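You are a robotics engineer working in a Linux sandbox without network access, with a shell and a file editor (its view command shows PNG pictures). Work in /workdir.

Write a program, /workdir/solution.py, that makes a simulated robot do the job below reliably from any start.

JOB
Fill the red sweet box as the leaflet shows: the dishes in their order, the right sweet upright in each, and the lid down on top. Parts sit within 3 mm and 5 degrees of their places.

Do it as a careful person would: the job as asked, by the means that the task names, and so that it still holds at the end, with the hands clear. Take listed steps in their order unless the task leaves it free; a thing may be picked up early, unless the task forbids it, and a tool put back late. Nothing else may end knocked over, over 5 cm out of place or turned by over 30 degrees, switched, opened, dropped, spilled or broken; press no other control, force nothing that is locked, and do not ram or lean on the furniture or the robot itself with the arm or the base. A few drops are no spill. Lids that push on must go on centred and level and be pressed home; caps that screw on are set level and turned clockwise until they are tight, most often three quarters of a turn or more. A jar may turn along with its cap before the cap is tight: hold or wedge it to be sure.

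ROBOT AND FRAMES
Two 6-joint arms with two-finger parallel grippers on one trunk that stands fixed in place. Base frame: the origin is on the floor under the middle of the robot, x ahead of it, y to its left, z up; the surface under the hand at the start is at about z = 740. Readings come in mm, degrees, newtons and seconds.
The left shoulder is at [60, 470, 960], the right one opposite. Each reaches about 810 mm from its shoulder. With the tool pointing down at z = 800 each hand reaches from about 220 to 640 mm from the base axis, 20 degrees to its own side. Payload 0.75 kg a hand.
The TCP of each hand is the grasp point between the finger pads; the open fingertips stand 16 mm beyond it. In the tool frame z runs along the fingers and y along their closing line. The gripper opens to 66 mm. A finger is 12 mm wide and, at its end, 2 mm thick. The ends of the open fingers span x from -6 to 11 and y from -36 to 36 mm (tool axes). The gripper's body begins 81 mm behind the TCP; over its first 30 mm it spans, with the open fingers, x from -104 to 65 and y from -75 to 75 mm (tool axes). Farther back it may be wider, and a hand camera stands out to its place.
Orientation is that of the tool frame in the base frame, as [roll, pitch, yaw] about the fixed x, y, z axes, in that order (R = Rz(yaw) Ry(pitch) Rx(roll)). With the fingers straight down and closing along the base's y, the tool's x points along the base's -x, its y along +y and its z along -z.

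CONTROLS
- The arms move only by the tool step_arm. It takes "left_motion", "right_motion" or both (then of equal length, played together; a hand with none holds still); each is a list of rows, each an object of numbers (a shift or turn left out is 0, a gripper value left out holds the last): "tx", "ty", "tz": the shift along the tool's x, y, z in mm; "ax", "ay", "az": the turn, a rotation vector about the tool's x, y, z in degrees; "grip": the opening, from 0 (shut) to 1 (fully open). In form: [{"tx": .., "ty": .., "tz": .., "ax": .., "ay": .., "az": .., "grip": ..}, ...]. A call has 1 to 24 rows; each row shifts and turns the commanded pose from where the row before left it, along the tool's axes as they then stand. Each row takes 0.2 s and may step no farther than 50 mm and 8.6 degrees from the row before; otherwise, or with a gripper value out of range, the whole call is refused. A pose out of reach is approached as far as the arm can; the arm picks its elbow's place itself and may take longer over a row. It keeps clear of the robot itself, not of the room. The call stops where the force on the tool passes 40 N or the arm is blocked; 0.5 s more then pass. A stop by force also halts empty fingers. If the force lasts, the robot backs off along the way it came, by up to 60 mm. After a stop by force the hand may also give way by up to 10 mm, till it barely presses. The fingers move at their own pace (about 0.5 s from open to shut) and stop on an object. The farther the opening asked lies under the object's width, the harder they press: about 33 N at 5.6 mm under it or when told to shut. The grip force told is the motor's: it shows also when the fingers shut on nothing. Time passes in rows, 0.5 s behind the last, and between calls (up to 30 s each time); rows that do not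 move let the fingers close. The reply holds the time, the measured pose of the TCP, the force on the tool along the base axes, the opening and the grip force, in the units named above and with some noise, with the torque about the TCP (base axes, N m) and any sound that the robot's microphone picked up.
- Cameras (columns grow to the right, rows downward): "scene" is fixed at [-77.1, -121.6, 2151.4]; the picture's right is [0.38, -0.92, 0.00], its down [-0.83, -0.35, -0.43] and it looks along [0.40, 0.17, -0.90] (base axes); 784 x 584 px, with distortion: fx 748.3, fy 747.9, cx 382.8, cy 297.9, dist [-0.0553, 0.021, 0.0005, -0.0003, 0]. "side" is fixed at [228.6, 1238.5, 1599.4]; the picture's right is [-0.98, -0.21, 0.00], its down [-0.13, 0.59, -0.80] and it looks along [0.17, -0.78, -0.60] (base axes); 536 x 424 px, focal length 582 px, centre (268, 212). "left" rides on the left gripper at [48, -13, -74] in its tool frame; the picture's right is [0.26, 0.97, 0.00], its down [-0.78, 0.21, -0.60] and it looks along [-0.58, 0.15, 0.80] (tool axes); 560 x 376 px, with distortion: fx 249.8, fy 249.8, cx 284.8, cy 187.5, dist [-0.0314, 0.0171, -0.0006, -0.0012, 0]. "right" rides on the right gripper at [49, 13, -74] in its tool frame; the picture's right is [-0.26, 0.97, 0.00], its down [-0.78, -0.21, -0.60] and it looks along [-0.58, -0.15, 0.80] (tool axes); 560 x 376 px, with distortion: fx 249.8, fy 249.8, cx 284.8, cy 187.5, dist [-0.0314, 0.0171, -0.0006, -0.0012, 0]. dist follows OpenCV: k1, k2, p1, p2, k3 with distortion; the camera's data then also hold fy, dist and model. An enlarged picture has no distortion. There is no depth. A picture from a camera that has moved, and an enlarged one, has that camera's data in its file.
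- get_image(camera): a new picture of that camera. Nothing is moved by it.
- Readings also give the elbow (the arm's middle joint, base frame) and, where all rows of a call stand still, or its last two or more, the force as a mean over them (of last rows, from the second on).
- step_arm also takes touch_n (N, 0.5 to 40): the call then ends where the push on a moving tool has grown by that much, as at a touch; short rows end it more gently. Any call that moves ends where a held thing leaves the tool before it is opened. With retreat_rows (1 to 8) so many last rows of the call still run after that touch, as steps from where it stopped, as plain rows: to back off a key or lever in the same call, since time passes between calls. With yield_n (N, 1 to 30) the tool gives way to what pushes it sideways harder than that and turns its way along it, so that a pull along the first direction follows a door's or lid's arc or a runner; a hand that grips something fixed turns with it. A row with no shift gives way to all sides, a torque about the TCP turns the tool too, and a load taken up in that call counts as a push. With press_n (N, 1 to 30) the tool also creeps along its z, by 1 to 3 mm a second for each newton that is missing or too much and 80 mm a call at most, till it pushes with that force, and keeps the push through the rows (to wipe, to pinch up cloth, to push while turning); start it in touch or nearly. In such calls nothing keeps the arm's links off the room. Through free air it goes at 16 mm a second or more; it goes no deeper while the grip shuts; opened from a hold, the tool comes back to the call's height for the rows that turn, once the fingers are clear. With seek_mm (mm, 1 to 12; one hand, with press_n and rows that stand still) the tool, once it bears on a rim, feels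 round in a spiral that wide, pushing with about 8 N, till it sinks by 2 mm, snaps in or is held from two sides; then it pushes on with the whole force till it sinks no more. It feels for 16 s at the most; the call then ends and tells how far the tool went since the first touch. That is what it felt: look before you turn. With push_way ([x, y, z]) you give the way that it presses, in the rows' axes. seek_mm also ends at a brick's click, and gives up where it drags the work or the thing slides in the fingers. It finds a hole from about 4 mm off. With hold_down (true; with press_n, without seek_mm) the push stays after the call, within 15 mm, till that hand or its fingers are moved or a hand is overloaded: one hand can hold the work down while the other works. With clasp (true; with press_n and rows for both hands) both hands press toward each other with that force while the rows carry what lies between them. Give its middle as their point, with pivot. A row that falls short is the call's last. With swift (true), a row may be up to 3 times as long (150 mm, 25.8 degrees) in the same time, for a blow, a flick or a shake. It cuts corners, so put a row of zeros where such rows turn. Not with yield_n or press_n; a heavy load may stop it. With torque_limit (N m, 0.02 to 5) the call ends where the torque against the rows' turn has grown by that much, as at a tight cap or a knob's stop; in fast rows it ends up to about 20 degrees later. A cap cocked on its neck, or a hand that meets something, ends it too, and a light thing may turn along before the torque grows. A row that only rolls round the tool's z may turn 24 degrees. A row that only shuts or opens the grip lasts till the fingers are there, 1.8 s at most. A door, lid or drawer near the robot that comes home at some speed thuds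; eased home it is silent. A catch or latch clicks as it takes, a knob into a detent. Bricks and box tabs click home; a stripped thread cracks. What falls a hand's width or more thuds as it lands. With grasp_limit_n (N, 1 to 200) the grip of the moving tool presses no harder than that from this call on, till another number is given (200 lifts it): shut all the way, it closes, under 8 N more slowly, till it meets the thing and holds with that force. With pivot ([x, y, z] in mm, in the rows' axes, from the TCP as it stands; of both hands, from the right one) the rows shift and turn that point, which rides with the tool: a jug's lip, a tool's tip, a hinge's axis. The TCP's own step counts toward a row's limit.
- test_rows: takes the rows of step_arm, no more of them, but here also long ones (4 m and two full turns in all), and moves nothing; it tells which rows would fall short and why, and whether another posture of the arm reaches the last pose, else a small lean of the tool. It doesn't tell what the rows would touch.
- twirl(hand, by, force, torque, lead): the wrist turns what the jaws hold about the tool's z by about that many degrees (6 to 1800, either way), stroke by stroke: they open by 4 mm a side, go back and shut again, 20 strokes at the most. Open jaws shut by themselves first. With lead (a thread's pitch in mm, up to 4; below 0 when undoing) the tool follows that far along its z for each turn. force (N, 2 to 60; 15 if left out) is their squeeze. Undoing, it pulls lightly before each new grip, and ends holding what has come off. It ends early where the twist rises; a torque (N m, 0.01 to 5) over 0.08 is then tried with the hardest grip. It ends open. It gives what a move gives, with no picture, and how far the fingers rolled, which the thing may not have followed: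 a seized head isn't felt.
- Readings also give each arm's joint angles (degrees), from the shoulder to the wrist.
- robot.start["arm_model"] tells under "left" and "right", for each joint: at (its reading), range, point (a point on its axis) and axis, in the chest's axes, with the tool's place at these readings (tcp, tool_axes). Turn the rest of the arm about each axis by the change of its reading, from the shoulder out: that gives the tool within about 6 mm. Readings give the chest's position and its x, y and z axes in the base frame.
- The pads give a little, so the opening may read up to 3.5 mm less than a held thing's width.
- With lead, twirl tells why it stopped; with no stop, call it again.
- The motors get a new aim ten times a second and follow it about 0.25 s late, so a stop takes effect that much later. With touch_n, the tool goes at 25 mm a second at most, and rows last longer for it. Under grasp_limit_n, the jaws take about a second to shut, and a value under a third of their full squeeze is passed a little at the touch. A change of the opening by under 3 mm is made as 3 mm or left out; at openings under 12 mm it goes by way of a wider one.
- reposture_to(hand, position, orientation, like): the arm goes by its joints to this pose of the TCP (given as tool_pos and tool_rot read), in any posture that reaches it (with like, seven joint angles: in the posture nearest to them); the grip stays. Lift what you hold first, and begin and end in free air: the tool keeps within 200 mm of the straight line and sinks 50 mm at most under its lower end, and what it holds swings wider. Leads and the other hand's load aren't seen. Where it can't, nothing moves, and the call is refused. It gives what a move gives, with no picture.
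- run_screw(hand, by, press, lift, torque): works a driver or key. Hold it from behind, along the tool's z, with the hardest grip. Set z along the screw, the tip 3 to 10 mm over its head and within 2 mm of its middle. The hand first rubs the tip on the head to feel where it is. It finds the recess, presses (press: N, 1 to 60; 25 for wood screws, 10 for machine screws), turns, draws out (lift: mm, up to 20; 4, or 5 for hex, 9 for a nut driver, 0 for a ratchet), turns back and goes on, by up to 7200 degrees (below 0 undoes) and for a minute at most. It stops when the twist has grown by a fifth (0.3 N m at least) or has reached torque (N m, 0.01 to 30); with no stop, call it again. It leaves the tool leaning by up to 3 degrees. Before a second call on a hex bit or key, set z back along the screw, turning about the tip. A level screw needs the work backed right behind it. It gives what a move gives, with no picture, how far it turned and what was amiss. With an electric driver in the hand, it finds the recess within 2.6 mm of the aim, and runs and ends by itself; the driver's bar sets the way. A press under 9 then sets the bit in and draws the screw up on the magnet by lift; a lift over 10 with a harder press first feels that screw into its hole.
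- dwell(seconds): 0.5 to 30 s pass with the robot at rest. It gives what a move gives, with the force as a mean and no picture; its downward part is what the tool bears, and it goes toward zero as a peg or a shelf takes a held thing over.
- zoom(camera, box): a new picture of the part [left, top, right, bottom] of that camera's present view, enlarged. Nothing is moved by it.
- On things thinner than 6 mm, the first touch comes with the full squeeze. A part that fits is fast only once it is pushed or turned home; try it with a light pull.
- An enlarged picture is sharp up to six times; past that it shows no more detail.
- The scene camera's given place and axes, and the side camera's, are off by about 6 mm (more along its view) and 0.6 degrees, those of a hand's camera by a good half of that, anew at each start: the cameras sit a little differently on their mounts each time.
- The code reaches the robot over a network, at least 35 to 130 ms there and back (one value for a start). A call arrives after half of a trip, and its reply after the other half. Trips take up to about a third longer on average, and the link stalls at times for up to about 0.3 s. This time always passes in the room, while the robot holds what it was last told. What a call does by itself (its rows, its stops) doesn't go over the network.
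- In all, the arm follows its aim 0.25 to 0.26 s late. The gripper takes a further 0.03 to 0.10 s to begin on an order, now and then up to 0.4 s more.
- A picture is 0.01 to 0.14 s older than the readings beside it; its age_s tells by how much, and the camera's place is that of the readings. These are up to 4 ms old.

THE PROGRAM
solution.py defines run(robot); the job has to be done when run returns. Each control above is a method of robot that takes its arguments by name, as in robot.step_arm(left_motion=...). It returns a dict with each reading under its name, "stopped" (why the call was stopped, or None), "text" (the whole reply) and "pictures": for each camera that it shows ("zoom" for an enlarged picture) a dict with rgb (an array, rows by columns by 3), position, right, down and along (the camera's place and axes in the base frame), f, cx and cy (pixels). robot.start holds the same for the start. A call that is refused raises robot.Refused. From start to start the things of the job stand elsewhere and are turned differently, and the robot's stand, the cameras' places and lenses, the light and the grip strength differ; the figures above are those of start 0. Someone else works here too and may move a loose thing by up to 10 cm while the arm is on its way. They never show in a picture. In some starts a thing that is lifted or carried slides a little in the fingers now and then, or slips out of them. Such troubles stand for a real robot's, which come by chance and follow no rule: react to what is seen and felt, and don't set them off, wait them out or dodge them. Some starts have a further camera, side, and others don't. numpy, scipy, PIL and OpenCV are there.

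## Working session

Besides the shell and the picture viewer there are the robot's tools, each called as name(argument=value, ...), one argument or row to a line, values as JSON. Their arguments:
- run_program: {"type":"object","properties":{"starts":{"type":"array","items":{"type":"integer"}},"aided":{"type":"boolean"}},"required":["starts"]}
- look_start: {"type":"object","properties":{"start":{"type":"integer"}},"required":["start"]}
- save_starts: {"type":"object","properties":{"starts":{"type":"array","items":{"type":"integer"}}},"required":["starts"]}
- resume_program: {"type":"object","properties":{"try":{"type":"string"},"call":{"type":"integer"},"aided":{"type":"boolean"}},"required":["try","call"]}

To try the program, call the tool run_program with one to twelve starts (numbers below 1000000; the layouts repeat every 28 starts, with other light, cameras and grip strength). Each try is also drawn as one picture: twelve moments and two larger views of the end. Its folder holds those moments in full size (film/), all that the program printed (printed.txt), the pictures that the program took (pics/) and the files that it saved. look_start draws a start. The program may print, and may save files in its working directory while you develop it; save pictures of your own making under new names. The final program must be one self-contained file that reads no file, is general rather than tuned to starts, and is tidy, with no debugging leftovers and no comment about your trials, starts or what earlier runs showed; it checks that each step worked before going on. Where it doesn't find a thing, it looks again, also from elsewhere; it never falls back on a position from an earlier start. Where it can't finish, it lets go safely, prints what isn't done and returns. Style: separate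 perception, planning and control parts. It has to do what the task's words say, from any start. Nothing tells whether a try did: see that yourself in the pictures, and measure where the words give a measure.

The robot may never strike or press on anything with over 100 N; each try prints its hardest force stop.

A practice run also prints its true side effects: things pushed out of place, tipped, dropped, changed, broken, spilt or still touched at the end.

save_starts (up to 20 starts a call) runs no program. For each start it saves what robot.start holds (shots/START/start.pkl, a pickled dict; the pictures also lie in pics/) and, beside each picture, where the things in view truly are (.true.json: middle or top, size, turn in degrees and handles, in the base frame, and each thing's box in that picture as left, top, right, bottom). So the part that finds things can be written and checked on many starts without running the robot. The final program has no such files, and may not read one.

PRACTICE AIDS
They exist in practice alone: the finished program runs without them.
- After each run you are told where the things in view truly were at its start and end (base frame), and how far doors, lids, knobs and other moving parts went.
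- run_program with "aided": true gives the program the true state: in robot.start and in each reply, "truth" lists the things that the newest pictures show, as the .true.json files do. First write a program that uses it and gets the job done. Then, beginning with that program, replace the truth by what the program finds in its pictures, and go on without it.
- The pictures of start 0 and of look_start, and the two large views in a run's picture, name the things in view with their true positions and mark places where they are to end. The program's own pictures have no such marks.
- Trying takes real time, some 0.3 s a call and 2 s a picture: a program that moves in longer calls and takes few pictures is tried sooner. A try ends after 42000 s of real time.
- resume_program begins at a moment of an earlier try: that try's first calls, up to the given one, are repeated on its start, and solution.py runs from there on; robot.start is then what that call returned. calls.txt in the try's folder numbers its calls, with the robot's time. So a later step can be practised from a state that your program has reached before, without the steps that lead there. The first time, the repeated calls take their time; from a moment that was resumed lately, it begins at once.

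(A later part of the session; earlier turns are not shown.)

```bash
cd /workdir && wc -l src/*.py && ls dev runs
```

```text
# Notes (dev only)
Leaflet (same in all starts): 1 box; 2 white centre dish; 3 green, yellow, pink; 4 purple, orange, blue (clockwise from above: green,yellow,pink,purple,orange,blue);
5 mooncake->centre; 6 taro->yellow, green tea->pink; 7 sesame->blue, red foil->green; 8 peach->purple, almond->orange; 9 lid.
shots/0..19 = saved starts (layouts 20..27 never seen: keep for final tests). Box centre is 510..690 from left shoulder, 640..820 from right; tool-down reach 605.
Arm = ViperX/ALOHA2 (upper 300+60 offset, fore 300, wrist->TCP 200); dev/base.py has fk/ik + experiment helper X. Calls start from last COMMANDED pose.
Joint hysteresis (q-qcmd, deg): q1 +-.36, q2 .7+-.8, q3 -.25+-.55, q4..6 +-.25; decaying dither (8 rows) gives ~0.8mm sigma. runs/004_start0 has close-ups (*.png+*.pkl).
Keep prints short (run_program replies are long). Sim runs about real time.
   97 src/a_geometry.py
  276 src/b_parts.py
   66 src/c_kinematics.py
  189 src/d_vision.py
  205 src/e_world.py
  289 src/f_eyes.py
  260 src/g_planning.py
  120 src/h_control.py
  190 src/i_skills.py
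  114 src/j_job.py
 1806 total
dev:
ba.py
ba0.pkl
ba1.pkl
ba2.pkl
base.py
build.sh
cams0.pkl
crop.py
debug.py
e.py
e1.py
e2.py
e3.py
e4.py
ed.py
fix0.pkl
fix1.pkl
fix10.pkl
fix11.pkl
fix12.pkl
fix13.pkl
fix14.pkl
fix15.pkl
fix16.pkl
fix17.pkl
fix18.pkl
fix19.pkl
fix2.pkl
fix3.pkl
fix4.pkl
fix5.pkl
fix6.pkl
fix7.pkl
fix8.pkl
fix9.pkl
lg.sh
lib.py
m1.png
m2.png
m3.png
mont.py
o1.txt
o2.txt
plot.py
show.py
t1.py
t10.py
t11.py
t12.py
t13.py
t14.py
t15.py
t16.py
t17.py
t18.py
t19.py
t2.py
t20.py
t21.py
t22.py
t23.py
t3.py
t4.py
t5.py
t6.py
t7.py
t8.py
t9.py
v0.py
x.py

runs:
002_start0
003_start0
004_start0
005_start12
005_start3
006_start0
008_start12
009_start12
010_start12
011_start12
011_start3
011_start7
```

```bash
cd /workdir && cat src/a_geometry.py src/b_parts.py
```

```text
import collections
import functools
import itertools

import cv2
import numpy as np
from scipy.spatial.transform import Rotation

# ======================================================================================
# Geometry (mm and degrees; a pose is a 4 x 4 matrix, a twist is [shift, rotation vector])
# ======================================================================================

UP = np.array([0.0, 0.0, 1.0])
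norm = np.linalg.norm


def unit(v):
    v = np.asarray(v, float)
    return v / np.maximum(norm(v, axis=-1, keepdims=True), 1e-12)


def turn(vector):
    return Rotation.from_rotvec(np.asarray(vector, float), degrees=True).as_matrix()


def turn_vector(rotation):
    return Rotation.from_matrix(rotation).as_rotvec(degrees=True)


def about(axis, angle):
    """Rotation about the x (0), y (1) or z (2) axis; several angles give several."""
    c, s = np.cos(np.radians(angle)), np.sin(np.radians(angle))
    i, j = (axis + 1) % 3, (axis + 2) % 3
    rotation = np.zeros((*np.shape(angle), 3, 3))
    for row, column, value in ((axis, axis, 1), (i, i, c), (i, j, -s), (j, i, s), (j, j, c)):
        rotation[..., row, column] = value
    return rotation


def pose(position=(0, 0, 0), rotation=None):
    result = np.eye(4)
    result[:3, 3] = position
    if rotation is not None:
        result[:3, :3] = rotation
    return result


def inverse(p):
    return pose(-p[:3, :3].T @ p[:3, 3], p[:3, :3].T)


def apply(p, points):
    """Points carried by a pose, or by each of several poses."""
    turned = np.asarray(points, float) @ np.swapaxes(p[..., :3, :3], -1, -2)
    return turned + (p[:3, 3] if p.ndim == 2 else p[..., None, :3, 3])


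def shifted(p, shift):
    result = p.copy()
    result[..., :3, 3] += shift
    return result


def twisted(p, twist):
    """The pose shifted, and turned about its own origin, along its parent's axes."""
    return pose(p[:3, 3] + twist[:3], turn(twist[3:]) @ p[:3, :3])


def twist_between(a, b):
    return np.r_[b[:3, 3] - a[:3, 3], turn_vector(b[:3, :3] @ a[:3, :3].T)]


def yaw_of(p):
    return np.degrees(np.arctan2(p[1, 0] - p[0, 1], p[0, 0] + p[1, 1]))


def tilt_of(p):
    return np.degrees(np.arccos(np.clip(p[2, 2], -1, 1)))


def wrap(angle, period=360.0):
    return (angle + period / 2) % period - period / 2


def heading(angle):
    return np.array([np.cos(np.radians(angle)), np.sin(np.radians(angle)), 0.0])


def cross_matrix(v):
    return np.array([[0, -v[2], v[1]], [v[2], 0, -v[0]], [-v[1], v[0], 0.0]])


def carry_twist(origin, target):
    """Matrix that restates a twist about one point as the same motion about another."""
    matrix = np.eye(6)
    matrix[:3, 3:] = -cross_matrix(np.radians(np.asarray(target) - origin))
    return matrix


# ======================================================================================
# The parts of the kit and the leaflet's recipe
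# ======================================================================================

TABLE_Z = 740.0
FANS = ("green", "yellow", "pink", "purple", "orange", "blue")  # clockwise from above
DISHES = ("white",) + FANS
DISH_OF = {"mooncake": "white", "taro": "yellow", "tea": "pink", "sesame": "blue",
           "foil": "green", "peach": "purple", "almond": "orange"}
SWEETS = tuple(DISH_OF)

SLOT_RADIUS = 62.4
BOX_FLOOR = 5.0
BOX_FLANGE = 8.8
DISH_FLOOR = 3.7
DISH_WALL = 3.2
BOARD_TOP = 6.0
KNOB_RADIUS = 11.0
KNOB_MIDDLE = 53.0


class Outline:
    """A convex polygon, given by the directions and distances of its sides."""

    def __init__(self, directions, distances):
        self.normals = np.array([heading(a) for a in directions])
        self.distances = np.zeros(len(self.normals)) + distances

    def corners(self, inset=0.0, z=0.0):
        n, d = self.normals[:, :2], self.distances - inset
        return np.array([[*np.linalg.solve([n[i - 1], n[i]], [d[i - 1], d[i]]), z]
                         for i in range(len(n))])

    def sides(self, points):
        return points @ self.normals.T - self.distances

    def distance(self, points):
        return self.sides(points).max(-1)


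def hexagon(apothem):
    return Outline(range(30, 360, 60), apothem)


def circle(radius):
    return Outline(range(0, 360, 30), radius)


def rectangle(x0, x1, y0, y1):
    return Outline((0, 90, 180, 270), (x1, y1, -x0, -y0))


class Shape:
    """Faces that hide things, edge pieces that show in pictures, prisms that are in the way."""

    symmetry = 360.0  # the turn that leaves it the same; 0 for round things
    waist = 0.0       # height of its origin over its base
    lean = 0.0        # how it stands on the table
    piece = 9.0

    def __init__(self):
        self.faces = np.zeros((0, 3, 3))
        self.pieces = np.zeros((0, 4, 3))  # middle, half length, normals of the two faces
        self.creases = np.zeros(0, bool)
        self.prisms = []                   # outline, top, thickness of the wall

    @property
    def outline(self):
        return self.prisms[0][0]

    @property
    def top(self):
        return self.prisms[0][1]

    def radius(self):
        return norm(self.outline.corners(), axis=1).max()

    def rim(self):
        """Points round its base."""
        corners = self.outline.corners(z=-self.waist)
        shares = np.arange(0, 1, min(1, 20 / self.radius))[:, None, None]
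        return (corners * shares + np.roll(corners, 1, 0) * (1 - shares)).reshape(-1, 3)

    def add_edge(self, a, b, normals, crease):
        count = max(1, round(norm(b - a) / self.piece))
        half = (b - a) / count / 2
        new = [(a + half * (2 * i + 1), half, *normals) for i in range(count)]
        self.pieces = np.r_[self.pieces, new]
        self.creases = np.r_[self.creases, [crease] * count]

    def add_bands(self, rings, marks, closed=True, capped=True, corners=False):
        """Joins rings of points by faces. Marks tell of each ring whether it shows
        always (=), only in outline (o) or never (.)."""
        rings = np.array(rings, float)
        count = rings.shape[1]
        sides = range(count if closed else count - 1)
        normals = np.zeros((len(rings) + 1, count, 3))
        normals[0], normals[-1] = -UP, UP if capped else -UP
        faces = []
        for j, i in itertools.product(range(len(rings) - 1), sides):
            (a, b), (d, c) = rings[j:j + 2, [i, (i + 1) % count]]
            normals[j + 1, i] = unit(np.cross(c - a, d - b))
            faces += [(a, b, c), (a, c, d)]
        if capped:
            faces += [rings[j, [0, i, i + 1]] for j in (0, -1) for i in range(1, count - 1)]
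        self.faces = np.r_[self.faces, faces]
        for (j, mark), i in itertools.product(enumerate(marks), sides):
            if mark != ".":
                self.add_edge(*rings[j, [i, (i + 1) % count]], normals[j:j + 2, i], mark == "=")
        for i in sides if corners else ():
            self.add_edge(*rings[-2:, i], normals[-2, [i - 1, i]], False)

    def edges(self, eye):
        """Middles and half lengths of the edge pieces that face the eye."""
        middle, half = self.pieces[:, 0], self.pieces[:, 1]
        one, other = (np.einsum("nkj,nj->kn", self.pieces[:, 2:], eye - middle) > 0)
        shown = (one != other) | (one & self.creases)
        return middle[shown], half[shown]

    def distance(self, points):
        """Distance of points from the shape, below zero inside it."""
        result = np.inf
        for outline, top, wall in self.prisms:
            side, up = outline.distance(points), points[..., 2] - top
            side = np.maximum(side, -side - wall)
            outside = np.hypot(np.maximum(side, 0), np.maximum(up, 0))
            result = np.minimum(result, outside + np.minimum(np.maximum(side, up), 0))
        return result

    def standing(self, x, y, yaw=0.0):
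        return pose((x, y, TABLE_Z + self.waist), about(2, yaw) @ about(1, -self.lean))


class Box(Shape):
    symmetry = 60.0

    def __init__(self):
        super().__init__()
        profile = ((101, 0), (101.2, BOX_FLANGE), (96.3, BOX_FLANGE), (96.3, 15), (95.2, 16),
                   (93, 16), (92.1, 15), (92.3, 4.5))
        self.add_bands([hexagon(a).corners(z=z) for a, z in profile], "o=.=o===")
        hub, rim = hexagon(31).corners(), hexagon(93).corners()
        rib = ((1.6, 4.5), (1.6, 8.45), (0, 11), (-1.6, 8.45), (-1.6, 4.5))
        for i in range(6):
            for ends in (np.array([hub[i - 1], hub[i]]), np.array([hub[i], rim[i]])):
                across = unit(np.cross(ends[1] - ends[0], UP))
                self.add_bands([ends + across * w + UP * z for w, z in rib], ".=o=.", False, False)
        self.prisms = [(hexagon(96.5), 16, 4.2), (hexagon(101), BOX_FLANGE, 8),
                       (hexagon(101), BOX_FLOOR, np.inf)]


class Dish(Shape):
    def __init__(self, outline, symmetry):
        super().__init__()
        self.symmetry = symmetry
        profile = ((1.5, 0), (0.2, 1.5), (0, 25), (DISH_WALL, 25), (DISH_WALL, DISH_FLOOR))
        self.add_bands([outline.corners(inset, z) for inset, z in profile], "oo==.")
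        self.prisms = [(outline, 25.6, DISH_WALL), (outline, DISH_FLOOR, np.inf)]


class Lid(Shape):
    symmetry = 60.0

    def __init__(self):
        super().__init__()
        profile = ((101, 0), (101, 35.6), (99, 37.9), (81.3, 37.9), (78, 37.9), (78, 35.9))
        self.add_bands([hexagon(a).corners(z=z) for a, z in profile], "ooo==.", capped=False)
        spoke = ((1.85, 35.9), (1.85, 37.4), (-1.85, 37.4), (-1.85, 35.9))
        for angle in range(0, 360, 60):
            ends, across = np.outer((20, 86), heading(angle)), heading(angle - 90)
            self.add_bands([ends + across * w + UP * z for w, z in spoke], "oooo", False, False)
        self.add_bands([circle(r).corners(z=z) for r, z in ((16, 36), (KNOB_RADIUS, 60))], "..")
        self.prisms = [(hexagon(101), 37.9, np.inf), (circle(KNOB_RADIUS), 61, np.inf)]


class Sheet(Shape):
    piece = 20.0

    def __init__(self, outline, top, lean=0.0):
        super().__init__()
        self.lean = lean
        self.add_bands([outline.corners(z=z) for z in (0, top)], "o=")
        self.prisms = [(outline, top, np.inf)]


class Sweet(Shape):
    """A round sweet; its origin lies at the height where it is gripped."""

    symmetry = 0.0
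    OUTLINE_PIECES = 20

    def __init__(self, profile, waist, ball):
        super().__init__()
        self.waist, self.ball = waist, ball
        self.foot = profile[0][0]
        self.width = 2 * max(r for r, _ in profile)
        self.skin = np.array([heading(a) * r + UP * (z - waist)
                              for r, z in profile for a in range(0, 360, 10)])
        self.add_bands([circle(r).corners(1.2, z - waist) for r, z in profile], "." * len(profile))
        self.prisms = [(circle(self.width / 2), profile[-1][1] - waist, np.inf)]

    def edges(self, eye):
        along = unit(-eye)
        right = unit(np.cross(along, (0.31, 0.95, 0.0)))
        rays = self.skin - eye
        flat = rays @ np.c_[right, np.cross(along, right)] / (rays @ along)[:, None]
        hull = cv2.convexHull((flat * norm(eye)).astype(np.float32), returnPoints=False)[:, 0]
        hull = np.r_[hull, hull[0]]
        run = np.r_[0, np.cumsum(norm(np.diff(flat[hull], axis=0), axis=1))]
        marks = np.linspace(0, run[-1], 2 * self.OUTLINE_PIECES + 1)
        points = np.array([np.interp(marks, run, c) for c in self.skin[hull].T]).T
        return points[1::2], (points[2::2] - points[:-1:2]) / 2


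def cake(radius, height):
    return Sweet(((radius, 0), (radius, height - 2.2), (radius - 3, height - 0.5)), height / 2, False)


class Fingers(Shape):
    """The two fingers in the tool frame, drawn fatter by a margin."""

    SECTIONS = ((-27, 30, 3, 24, -66), (-27, 30, 3, 24, -50),
                (-13, 14.8, 2.45, 13.5, -16), (-1.8, 8.3, -0.4, 1.4, 16))

    def __init__(self, opening, margin=0.0):
        super().__init__()
        for side in (-1, 1):
            rings = []
            for x0, x1, y0, y1, z in self.SECTIONS + margin * np.array([-1, 1, -1, 1, 1]):
                y0, y1 = side * (opening / 2 + y0), side * (opening / 2 + y1)
                rings.append([(x0, y0, z), (x1, y0, z), (x1, y1, z), (x0, y1, z)][::side])
            self.add_bands(rings, "...o", corners=True)


FAN_DISH = Dish(Outline((90, 210, 270, 330), (29.1, 28.95, 29.1, 28.95)), 360.0)
SHAPES = {
    "box": Box(),
    "lid": Lid(),
    "board": Sheet(rectangle(-27.5, 27.5, -230, 230), BOARD_TOP),
    "leaflet": Sheet(rectangle(3, 300, -210, 210), 1.0, lean=58.0),
    "white": Dish(hexagon(28.95), 60.0),
    **{colour: FAN_DISH for colour in FANS},
    "mooncake": cake(16.6, 19),
    "taro": cake(15.4, 18),
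    "tea": cake(15.4, 18),
    "almond": cake(15.6, 17),
    "sesame": Sweet([(15 * np.cos(a), 11 + 15 * np.sin(a))
                     for a in np.radians((-47, -30, -15, 0, 15, 30, 45, 60, 75))], 11.0, True),
    "foil": Sweet(((13, 0), (15, 4), (15, 8), (13.5, 13), (10, 17.5), (5, 20)), 8.0, True),
    "peach": Sweet(((13, 0), (15.5, 4), (16, 9), (14.5, 16), (10, 23), (3, 28)), 10.0, True),
}
TABLE_ROUND_BOARD = rectangle(-70, 630, -400, 800)


def slot_pose(slot):
    """Where a fan dish sits in the box; the slots count clockwise."""
    angle = 90 - 60 * slot
    return pose(heading(angle) * SLOT_RADIUS + UP * BOX_FLOOR, about(2, angle - 90))


def resting_sweet(sweet, position, board):
    """How a sweet rests there: on the table, on the board or leaning on the board's edge."""
    sides = SHAPES["board"].outline.sides(apply(inverse(board), position))
    beyond = sides.max()
    if beyond < 1.5 or beyond > sweet.foot + 0.5:
        return shifted(sweet.standing(*position[:2]), UP * BOARD_TOP * (beyond < 1.5))
    outward = board[:3, :3] @ SHAPES["board"].outline.normals[sides.argmax()]
    tilt = 0.0
    for _ in range(5):
        tilt = np.arctan2(BOARD_TOP, beyond - sweet.waist * np.sin(tilt) + sweet.foot * np.cos(tilt))
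    height = TABLE_Z + sweet.foot * np.sin(tilt) + sweet.waist * np.cos(tilt)
    return pose((*position[:2], height), turn(np.degrees(tilt) * np.cross(UP, outward)))
```

```bash
cd /workdir && cat src/d_vision.py
```

```text
# ======================================================================================
# Perception: fitting shapes to the edges in one picture
# ======================================================================================

EDGE_DIRECTIONS = 12


def hidden(eye, points, faces):
    """Which points lie behind one of the triangles, seen from the eye."""
    if not len(faces) or not len(points):
        return np.zeros(len(points), bool)
    a, b, c = (faces - eye).transpose(1, 0, 2)
    rays = points - eye
    volume = np.einsum("ij,ij->i", a, np.cross(b, c))
    u, v, w = (rays @ (np.cross(p, q) * np.sign(volume)[:, None]).T
               for p, q in ((a, b), (b, c), (c, a)))
    behind = (u + v + w) * (1 - 0.6 / norm(rays, axis=1))[:, None] > np.abs(volume)
    return ((u >= 0) & (v >= 0) & (w >= 0) & behind).any(1)


class View:
    """A picture without distortion. Points are given in its camera's frame."""

    def __init__(self, picture):
        self.rgb, self.f = picture["rgb"], picture["f"]
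        self.centre = np.array([picture["cx"], picture["cy"]])
        self.size = np.array(self.rgb.shape[1::-1])
        self.lens = np.array([[self.f, 0, self.centre[0]], [0, self.f, self.centre[1]], [0, 0, 1]])
        if picture.get("dist") is not None:
            real = self.lens.copy()
            real[1, 1] = picture["fy"]
            self.rgb = cv2.remap(
                self.rgb, *cv2.initUndistortRectifyMap(real, np.array(picture["dist"]), None,
                                                       self.lens, self.size, cv2.CV_32FC1),
                cv2.INTER_CUBIC, borderMode=cv2.BORDER_REPLICATE)
        axes = np.c_[picture["right"], picture["down"], picture["along"]]
        self.told_pose = pose(picture["position"], Rotation.from_matrix(axes).as_matrix())
        self.smooth = cv2.GaussianBlur(self.rgb.astype(np.float32), (0, 0), 0.6) + 25
        self.log = np.log(self.smooth)

    def pixels(self, points):
        return points[..., :2] / np.maximum(points[..., 2:], 1) * self.f + self.centre

    def shows(self, points, margin=4):
        pixels = self.pixels(points)
        return (points[..., 2] > 20) & ((pixels > margin) & (pixels < self.size - 1 - margin)).all(-1)

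    def directions(self, starts, ends):
        """The class of each edge piece's normal in the picture."""
        run = self.pixels(ends) - self.pixels(starts)
        share = np.arctan2(run[:, 1], run[:, 0]) / np.pi + 0.5
        return np.round(share * EDGE_DIRECTIONS).astype(int) % EDGE_DIRECTIONS

    def edge_distance(self):
        """For each class of direction, how far each pixel is from such an edge."""
        smooth = cv2.GaussianBlur(self.log, (0, 0), 0.7)
        gx, gy = cv2.Sobel(smooth, -1, 1, 0), cv2.Sobel(smooth, -1, 0, 1)
        xx, yy, xy = (gx * gx).sum(2), (gy * gy).sum(2), (gx * gy).sum(2)
        angle, strength = 0.5 * np.arctan2(2 * xy, xx - yy), np.sqrt(xx + yy) * 250
        edges = cv2.Canny((strength * np.cos(angle)).astype(np.int16),
                          (strength * np.sin(angle)).astype(np.int16), 60, 130, L2gradient=True) > 0
        step = np.pi / EDGE_DIRECTIONS
        blank = [~edges | (np.abs(wrap(angle - k * step, np.pi)) > 1.1 * step)
                 for k in range(EDGE_DIRECTIONS)]
        return np.stack([cv2.distanceTransform(b.astype(np.uint8), cv2.DIST_L2, 3).clip(0, 99)
                         for b in blank])

    def nearest_edges(self, starts, ends, reach):
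        """Looks across each piece for an edge: gives its pixel, its normal and a weight."""
        a, b = self.pixels(starts), self.pixels(ends)
        middle, normal = (a + b) / 2, unit(b - a)[:, ::-1] * (-1, 1)
        across, along = np.arange(-reach - 1, reach + 1.01, 0.5), np.linspace(-0.4, 0.4, 7)
        grid = (middle[:, None, None] + along[:, None, None] * (b - a)[:, None, None]
                + across[:, None] * normal[:, None, None])
        colours = cv2.remap(self.smooth, grid.astype(np.float32).reshape(len(a), -1, 2), None,
                            cv2.INTER_LINEAR, borderMode=cv2.BORDER_REPLICATE)
        profile = colours.reshape(*grid.shape[:3], 3).mean(1)
        steps = profile[:, 2:] - profile[:, :-2]
        slope, contrast = norm(steps, axis=2), norm(steps / profile[:, 1:-1], axis=2)[:, 1:-1]
        before, here, after, across = slope[:, :-2], slope[:, 1:-1], slope[:, 2:], across[2:-2]
        weight = ((here > before) & (here >= after) & (contrast > 0.025)) * contrast / (contrast + 0.1)
        offset = across + 0.25 * (before - after) / np.minimum(before - 2 * here + after, -1e-9)
        best = np.arange(len(a)), (weight * np.exp(-2 * (across / reach) ** 2)).argmax(1)
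        return middle + normal * (offset[best] * (weight[best] > 0))[:, None], normal, weight[best]

    def colours_within(self, points):
        mask = np.zeros(self.rgb.shape[:2], np.uint8)
        cv2.fillConvexPoly(mask, cv2.convexHull(self.pixels(points).round().astype(np.int32)), 1)
        return self.log[mask > 0]


def visible_edges(view, shape, place, blockers=()):
    """The shape's edge pieces that the picture should show, with the shape at this place in
    the camera's frame and these triangles in the way."""
    middle, half = shape.edges(inverse(place)[:3, 3])
    points = apply(place, middle)
    keep = view.shows(points)
    for faces in (apply(place, shape.faces), *blockers):
        keep[keep] = ~hidden(np.zeros(3), points[keep], faces)
    return middle[keep], half[keep]


def pixel_spread(view, edges, place, spread):
    """How many pixels the edges may be off, if the place is unsure by these twists (columns)."""
    points = edges[0][::max(1, len(edges[0]) // 20)]
    there = view.pixels(apply(place, points))
    moved = [view.pixels(apply(twisted(place, twist), points)) - there for twist in spread.T]
    return np.sqrt(np.square(moved).sum((0, 2)).mean())


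def search_place(view, edges, place, spread, crowd=700, rounds=9):
    """The place, within some multiples of the spread, where the edges match best."""
    random = np.random.default_rng(0)
    middle, half = (e[::1 + len(e) // 160] for e in edges)
    classes = view.directions(apply(place, middle - half), apply(place, middle + half))
    arms = (middle @ place[:3, :3].T).astype(np.float32)
    trials = np.r_[np.zeros((1, spread.shape[1])), random.normal(size=(4 * crowd, spread.shape[1]))]
    for _ in range(rounds):
        twists = trials @ spread.T
        pixels = view.pixels(arms @ turn(twists[:, 3:]).transpose(0, 2, 1).astype(np.float32)
                             + (place[:3, 3] + twists[:, None, :3]).astype(np.float32))
        slack = np.clip(np.sqrt(pixels[:200].var(0).sum(1).mean()) / 4, 1.2, 10)
        columns, rows = np.clip(pixels + 0.5, 0, view.size - 1).astype(int).transpose(2, 0, 1)
        scores = np.exp(-0.5 * (view.edge_distance[classes, rows, columns] / slack) ** 2).mean(1)
        elite = trials[np.argsort(0.002 * (trials ** 2).sum(1) - scores)[:40]]
        parent, one, other = random.integers(0, len(elite), (3, crowd))
        steps = (elite[one] - elite[other]) * random.uniform(0.1, 0.7, (crowd, 1))
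        trials = np.r_[elite, elite[parent // random.integers(1, 4, crowd)] + steps]
    return twisted(place, spread @ trials[0])


class Fit:
    """A shape's place refined on the picture's edges. Its score is the share of the pieces
    that lie on an edge; slopes and misses are the weighted equations for a further twist."""

    def __init__(self, view, edges, place, spread):
        if pixel_spread(view, edges, place, spread) > 3:
            place = search_place(view, edges, place, spread)
        middle, half = edges
        self.place = place
        slack = max(1.0, 0.45 * view.f / np.median(apply(place, middle)[:, 2]))
        state = np.zeros(spread.shape[1])
        for reach in slack * np.array([4, 3, 2, 2]):
            found, normal, weight = view.nearest_edges(
                apply(self.place, middle - half), apply(self.place, middle + half), reach)
            for step in range(3):
                points = apply(self.place, middle)
                misses = ((found - view.pixels(points)) * normal).sum(1) / slack
                pull = np.c_[normal, -(normal * points[:, :2]).sum(1) / points[:, 2]]
                pull *= view.f / points[:, 2:] / slack
                slopes = np.c_[pull, np.radians(np.cross(points - self.place[:3, 3], pull))]
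                trust = np.sqrt(2 * weight / (1 + (misses * slack / (0.3 * reach)) ** 2))
                self.slopes, self.misses = slopes * trust[:, None], misses * trust
                if step < 2:
                    a = self.slopes @ spread
                    state += np.linalg.solve(a.T @ a + np.eye(len(state)), a.T @ self.misses - state)
                    self.place = twisted(place, spread @ state)
        self.score = np.mean(np.minimum(weight / 0.35, 1) / (1 + (misses / 1.3) ** 4))


def sweep_table(view, camera, shape, yaws, step, area):
    """Tries the shape all over an area (x0, x1, y0, y1) of the table. Gives the places that
    match better than their surroundings, the best first."""
    x0, x1, y0, y1 = area
    grid = int((y1 - y0) / step) + 1, int((x1 - x0) / step) + 1
    to_camera = inverse(camera)
    scale = view.f / (camera[2, 3] - TABLE_Z)
    near = np.exp(-0.5 * (view.edge_distance / max(1.0, 0.7 * step * scale)) ** 2)
    near = [n - 0.7 * cv2.blur(n, (int(30 * scale),) * 2) for n in near]
    strides = view.lens @ to_camera[:3, [1, 0]] * step
    scores = np.zeros((len(yaws), *grid[::-1]), np.float32)
    for score, yaw in zip(scores, yaws):
        typical = to_camera @ shape.standing((x0 + x1) / 2, (y0 + y1) / 2, yaw)
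        middle, half = shape.edges(inverse(typical)[:3, 3])
        keep = np.flatnonzero(~hidden(inverse(typical)[:3, 3], middle, shape.faces))
        keep = keep[np.linspace(0, len(keep) - 1, min(len(keep), 48)).astype(int)]
        classes = view.directions(apply(typical, middle - half), apply(typical, middle + half))
        corners = apply(to_camera @ shape.standing(x0, y0, yaw), middle) @ view.lens.T
        for i in keep:
            score += cv2.warpPerspective(near[classes[i]], np.c_[strides, corners[i]], grid,
                                         flags=cv2.INTER_NEAREST | cv2.WARP_INVERSE_MAP) / len(keep)
    best = scores.max(0)
    window = np.ones((int(min(shape.radius, 60) / step) | 1,) * 2, np.uint8)
    peaks = np.argwhere((best == cv2.dilate(best, window)) & (best > 0.2))
    return [shape.standing(x0 + i * step, y0 + j * step, yaws[scores[:, i, j].argmax()])
            for i, j in sorted(peaks, key=lambda peak: -best[tuple(peak)])]
```

```bash
cd /workdir && cat src/c_kinematics.py src/e_world.py
```

```text
# ======================================================================================
# Kinematics of the arms
# ======================================================================================

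HANDS = ("left", "right")
SHOULDER = {"left": np.array([60.0, 470.0, 960.0]), "right": np.array([60.0, -470.0, 960.0])}
JOINT_SIGNS = {"left": np.array([-1, 1, 1, -1, 1, -1]), "right": np.ones(6)}
JOINT_LOW = np.array([-110.0, -70.0, 30.0, -100.0, 18.0, -165.0])
JOINT_HIGH = np.array([110.0, 66.0, 165.0, 100.0, 118.0, 165.0])
UPPER_ARM = np.array([60.0, 0.0, 300.0])
CRANK = np.degrees(np.arctan2(UPPER_ARM[0], UPPER_ARM[2]))
FOREARM = 300.0
TOOL = pose((199.5, 0.0, 0.0), about(1, 90))
LINKS = (((0, 0, 0), 2, 0), ((0, 0, 0), 1, 0), (UPPER_ARM, 1, -90),  # offset, axis, zero
         ((FOREARM, 0, 0), 0, 0), ((0, 0, 0), 1, 0), ((0, 0, 0), 0, 0))


def forward(joints):
    """The tool's pose from the shoulder, and a point and the axis of each joint."""
    place, points, axes = np.eye(4), [], []
    for (offset, axis, zero), angle in zip(LINKS, joints):
        place = place @ pose(offset, about(axis, angle + zero))
        points.append(place[:3, 3])
        axes.append(place[:3, axis])
    return place @ TOOL, np.array(points), np.array(axes)


def joint_slopes(tool, points, axes):
    """The tool's twist for a degree of each joint."""
    return np.c_[np.radians(np.cross(axes, tool[:3, 3] - points)), axes].T


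def backward(tool):
    """The joints for a pose (or several) from the shoulder; too far, the arm is straight."""
    x, y, z = (tool[..., :3, 3] - tool[..., :3, 2] * TOOL[0, 3]).T
    upper, span = norm(UPPER_ARM), np.sqrt(x * x + y * y + z * z)
    cosines = ((upper ** 2 + span ** 2 - FOREARM ** 2) / (2 * upper * span),
               (FOREARM ** 2 + span ** 2 - upper ** 2) / (2 * FOREARM * span))
    at_shoulder, at_wrist = np.degrees(np.arccos(np.clip(cosines, -1, 1)))
    waist, rise = np.degrees(np.arctan2((y, z), (x, np.hypot(x, y))))
    forearm = about(2, waist) @ about(1, at_wrist - rise)
    w = (TOOL[:3, :3] @ np.swapaxes(tool[..., :3, :3], -1, -2) @ forearm).T
    wrist = np.degrees(np.arctan2((w[1, 0], np.hypot(w[0, 1], w[0, 2]), w[0, 1]),
                                  (-w[2, 0], w[0, 0], w[0, 2])))
    return np.array([waist, 90 - rise - at_shoulder - CRANK, at_shoulder + at_wrist + CRANK, *wrist]).T


def gravity_torques(joints):
    """What the arm's own weight does to each joint, in N m."""
    _, shoulder, elbow, roll, bend, _ = np.radians(joints).T
    level, steep = np.sin(shoulder + elbow), -np.cos(shoulder + elbow)
    at_elbow = 3.4 * level + 0.63 * (level * np.cos(bend) - steep * np.cos(roll) * np.sin(bend))
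    return np.array([0 * roll, at_elbow + 6.1 * np.sin(shoulder + np.radians(CRANK)), at_elbow,
                     -0.63 * level * np.sin(roll) * np.sin(bend),
                     0.63 * (level * np.cos(roll) * np.cos(bend) - steep * np.sin(bend)), 0 * roll]).T


def told_tool_pose(readings, hand):
    roll, pitch, yaw = readings[hand + "_tool_rot"]
    return pose(readings[hand + "_tool_pos"], about(2, yaw) @ about(1, pitch) @ about(0, roll))


def told_joints(readings, hand):
    return backward(shifted(told_tool_pose(readings, hand), -SHOULDER[hand]))


# ======================================================================================
# Perception: one Kalman filter over a tree of frames (arms, cameras and things)
# ======================================================================================

DRIFT = np.array([0.7, 0.7, 0.7, 0.3, 0.3, 0.3])  # what the arm's error model leaves over
DRIFT_RANGE = 60.0                                # joint travel over which that changes


def both_axes(rotation):
    return np.kron(np.eye(2), rotation)


class Rigid:
    def __init__(self, local):
        self.local = local

    def state(self):
        return self.local, np.eye(6)

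    def correct(self, change):
        self.local = twisted(self.local, change)


class Linkage:
    """An arm whose true joint angles differ from the readings with posture and load."""

    SIGMAS = np.r_[[1.6] * 6, [0.9] * 12, 0.0, 0.2, 0.5, 1.0, 1.0, 0.0]

    def __init__(self):
        self.joints = np.zeros(6)
        self.weights = np.zeros((4, 6))

    @staticmethod
    def features(joints):
        angles = np.radians(joints)
        return np.stack([np.ones_like(angles), np.sin(angles), np.cos(angles),
                         gravity_torques(joints)], -2)

    def errors(self, joints):
        return (self.features(joints) * self.weights).sum(-2)

    def state(self):
        chain = forward(self.joints + self.errors(self.joints))
        return chain[0], np.tile(joint_slopes(*chain), 4) * self.features(self.joints).ravel()

    def correct(self, change):
        self.weights = self.weights + change.reshape(4, 6)

    @property
    def local(self):
        return self.tool_at(self.joints)

    def tool_at(self, joints):
        return forward(joints + self.errors(joints))[0]

    def joints_for(self, tool):
        joints = true = backward(tool)
        for _ in range(3):
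            joints = true - self.errors(joints)
        return joints


class World:
    def __init__(self):
        self.nodes, self.parents, self.spans = {}, {}, {}
        self.cov = np.zeros((0, 0))
        self.openings = {}
        for hand in HANDS:
            self.put(hand + " shoulder", None, pose(SHOULDER[hand]), (3, 3, 3, 0.3, 0.3, 0.3))
            self.add(hand + " arm", hand + " shoulder", Linkage(), Linkage.SIGMAS)
            self.put(hand + " wrist", hand + " arm", pose(), (2, 2, 2, 0.7, 0.7, 0.7))
            self.put(hand, hand + " wrist", pose(), DRIFT)

    @property
    def things(self):
        return [name for name in SHAPES if name in self.nodes]

    def children(self, parent):
        return [name for name in self.things if self.parents[name] == parent]

    def add(self, name, parent, node, sigmas):
        if name not in self.spans:
            self.spans[name] = slice(len(self.cov), len(self.cov) + len(sigmas))
            self.cov = np.pad(self.cov, (0, len(sigmas)))
        self.nodes[name], self.parents[name] = node, parent
        self.cov[self.spans[name]] = self.cov[:, self.spans[name]] = 0
        self.loosen(name, sigmas)

    def put(self, name, parent, local, sigmas):
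        self.add(name, parent, Rigid(local), sigmas)

    def hand_over(self, name, parent, sigmas):
        self.put(name, parent, self.place(name, parent), sigmas)

    def forget(self, name):
        for child in self.children(name):
            self.forget(child)
        self.nodes.pop(name, None)

    def loosen(self, name, sigmas):
        self.cov[self.spans[name], self.spans[name]] += np.diag(np.square(sigmas))

    def read(self, readings):
        for hand in HANDS:
            joints = told_joints(readings, hand)
            kept = np.exp(-norm(joints - self.joints(hand)) / DRIFT_RANGE)
            self.nodes[hand + " arm"].joints = joints
            self.openings[hand] = readings[hand + "_opening"]
            self.nodes[hand].correct((kept - 1) * twist_between(pose(), self.nodes[hand].local))
            self.cov[self.spans[hand]] *= kept
            self.cov[:, self.spans[hand]] *= kept
            self.loosen(hand, DRIFT * np.sqrt(1 - kept ** 2))

    def frame(self, name):
        """A frame's pose in the base frame, and its twist for each unit of the state."""
        if name is None:
            return pose(), np.zeros((6, len(self.cov)))
        outer, slopes = self.frame(self.parents[name])
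        local, own = self.nodes[name].state()
        place = outer @ local
        slopes = carry_twist(outer[:3, 3], place[:3, 3]) @ slopes
        slopes[:, self.spans[name]] += both_axes(outer[:3, :3]) @ own
        return place, slopes

    def relation(self, name, seen_from):
        (place, slopes), (outer, outer_slopes) = self.frame(name), self.frame(seen_from)
        slopes = slopes - carry_twist(outer[:3, 3], place[:3, 3]) @ outer_slopes
        return inverse(outer) @ place, both_axes(outer[:3, :3].T) @ slopes

    def place(self, name, seen_from=None):
        place = pose() if name is None else self.place(self.parents[name]) @ self.nodes[name].local
        return place if seen_from is None else inverse(self.place(seen_from)) @ place

    def doubt(self, name, seen_from):
        slopes = self.relation(name, seen_from)[1]
        return slopes @ self.cov @ slopes.T

    def update(self, slopes, misses, noise, gate=np.inf):
        """Takes in a measurement, unless it is more surprising than the gate allows."""
        total = slopes @ self.cov @ slopes.T + noise
        if misses @ np.linalg.solve(total, misses) > gate:
            return False
        gain = np.linalg.solve(total, slopes @ self.cov).T
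        self.cov -= gain @ total @ gain.T
        self.cov = (self.cov + self.cov.T) / 2
        for name, node in self.nodes.items():
            node.correct(gain[self.spans[name]] @ misses)
        return True

    def joints(self, hand):
        return self.nodes[hand + " arm"].joints

    def arm_parts(self, hand):
        return (self.nodes[hand + " shoulder"].local, self.nodes[hand + " arm"],
                self.nodes[hand + " wrist"].local @ self.nodes[hand].local)

    def tool_at(self, hand, joints):
        shoulder, arm, wrist = self.arm_parts(hand)
        return shoulder @ arm.tool_at(joints) @ wrist

    def joints_for(self, hand, tool):
        """The joint readings at which the tool truly has this pose."""
        shoulder, arm, wrist = self.arm_parts(hand)
        return arm.joints_for(inverse(shoulder) @ tool @ inverse(wrist))

    def joints_within_reach(self, hand, tool):
        """The joints for this pose, or for one nearer to the shoulder if it is too far."""
        inward = unit((SHOULDER[hand] - tool[:3, 3]) * (1, 1, 0))
        for pull in range(0, 300, 2):
            joints = self.joints_for(hand, shifted(tool, inward * pull))
            if joints[2] > JOINT_LOW[2] - 6:
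                break
        return joints

    def clearance(self, points, names):
        """How far each point is from the table and these things, up to 40 mm."""
        result = np.minimum(points[..., 2] - TABLE_Z, 40.0)
        for name in names:
            shape, place = SHAPES[name], self.place(name)
            near = np.hypot(points[..., 0] - place[0, 3], points[..., 1] - place[1, 3]) < shape.radius + 40
            result[near] = np.minimum(result[near], shape.distance(apply(inverse(place), points[near])))
        return result

    def beyond_outline(self, name, points):
        return SHAPES[name].outline.distance(apply(inverse(self.place(name)), points))

    def beyond_table(self, points):
        return TABLE_ROUND_BOARD.distance(apply(inverse(self.place("board")), points))

    def resting(self, name, place):
        """The parent and the pose of a thing that rests at this spot."""
        shape, spot = SHAPES[name], place[:3, 3]
        standing = shape.standing(*spot[:2], yaw_of(place))
        if name != "box" and "box" in self.nodes and self.beyond_outline("box", spot) < -10:
            if name == "lid":
                return "box", shifted(standing, UP * BOX_FLANGE)
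            return "box", shifted(standing, UP * (BOX_FLOOR + DISH_FLOOR * (name in SWEETS)))
        if name in SWEETS:
            return None, resting_sweet(shape, spot, self.place("board"))
        if name == "lid" and "board" in self.nodes:
            if self.beyond_outline("board", apply(standing, shape.rim)).min() < -1:
                return None, shifted(standing, UP * BOARD_TOP * 0.6)
        return None, standing
```

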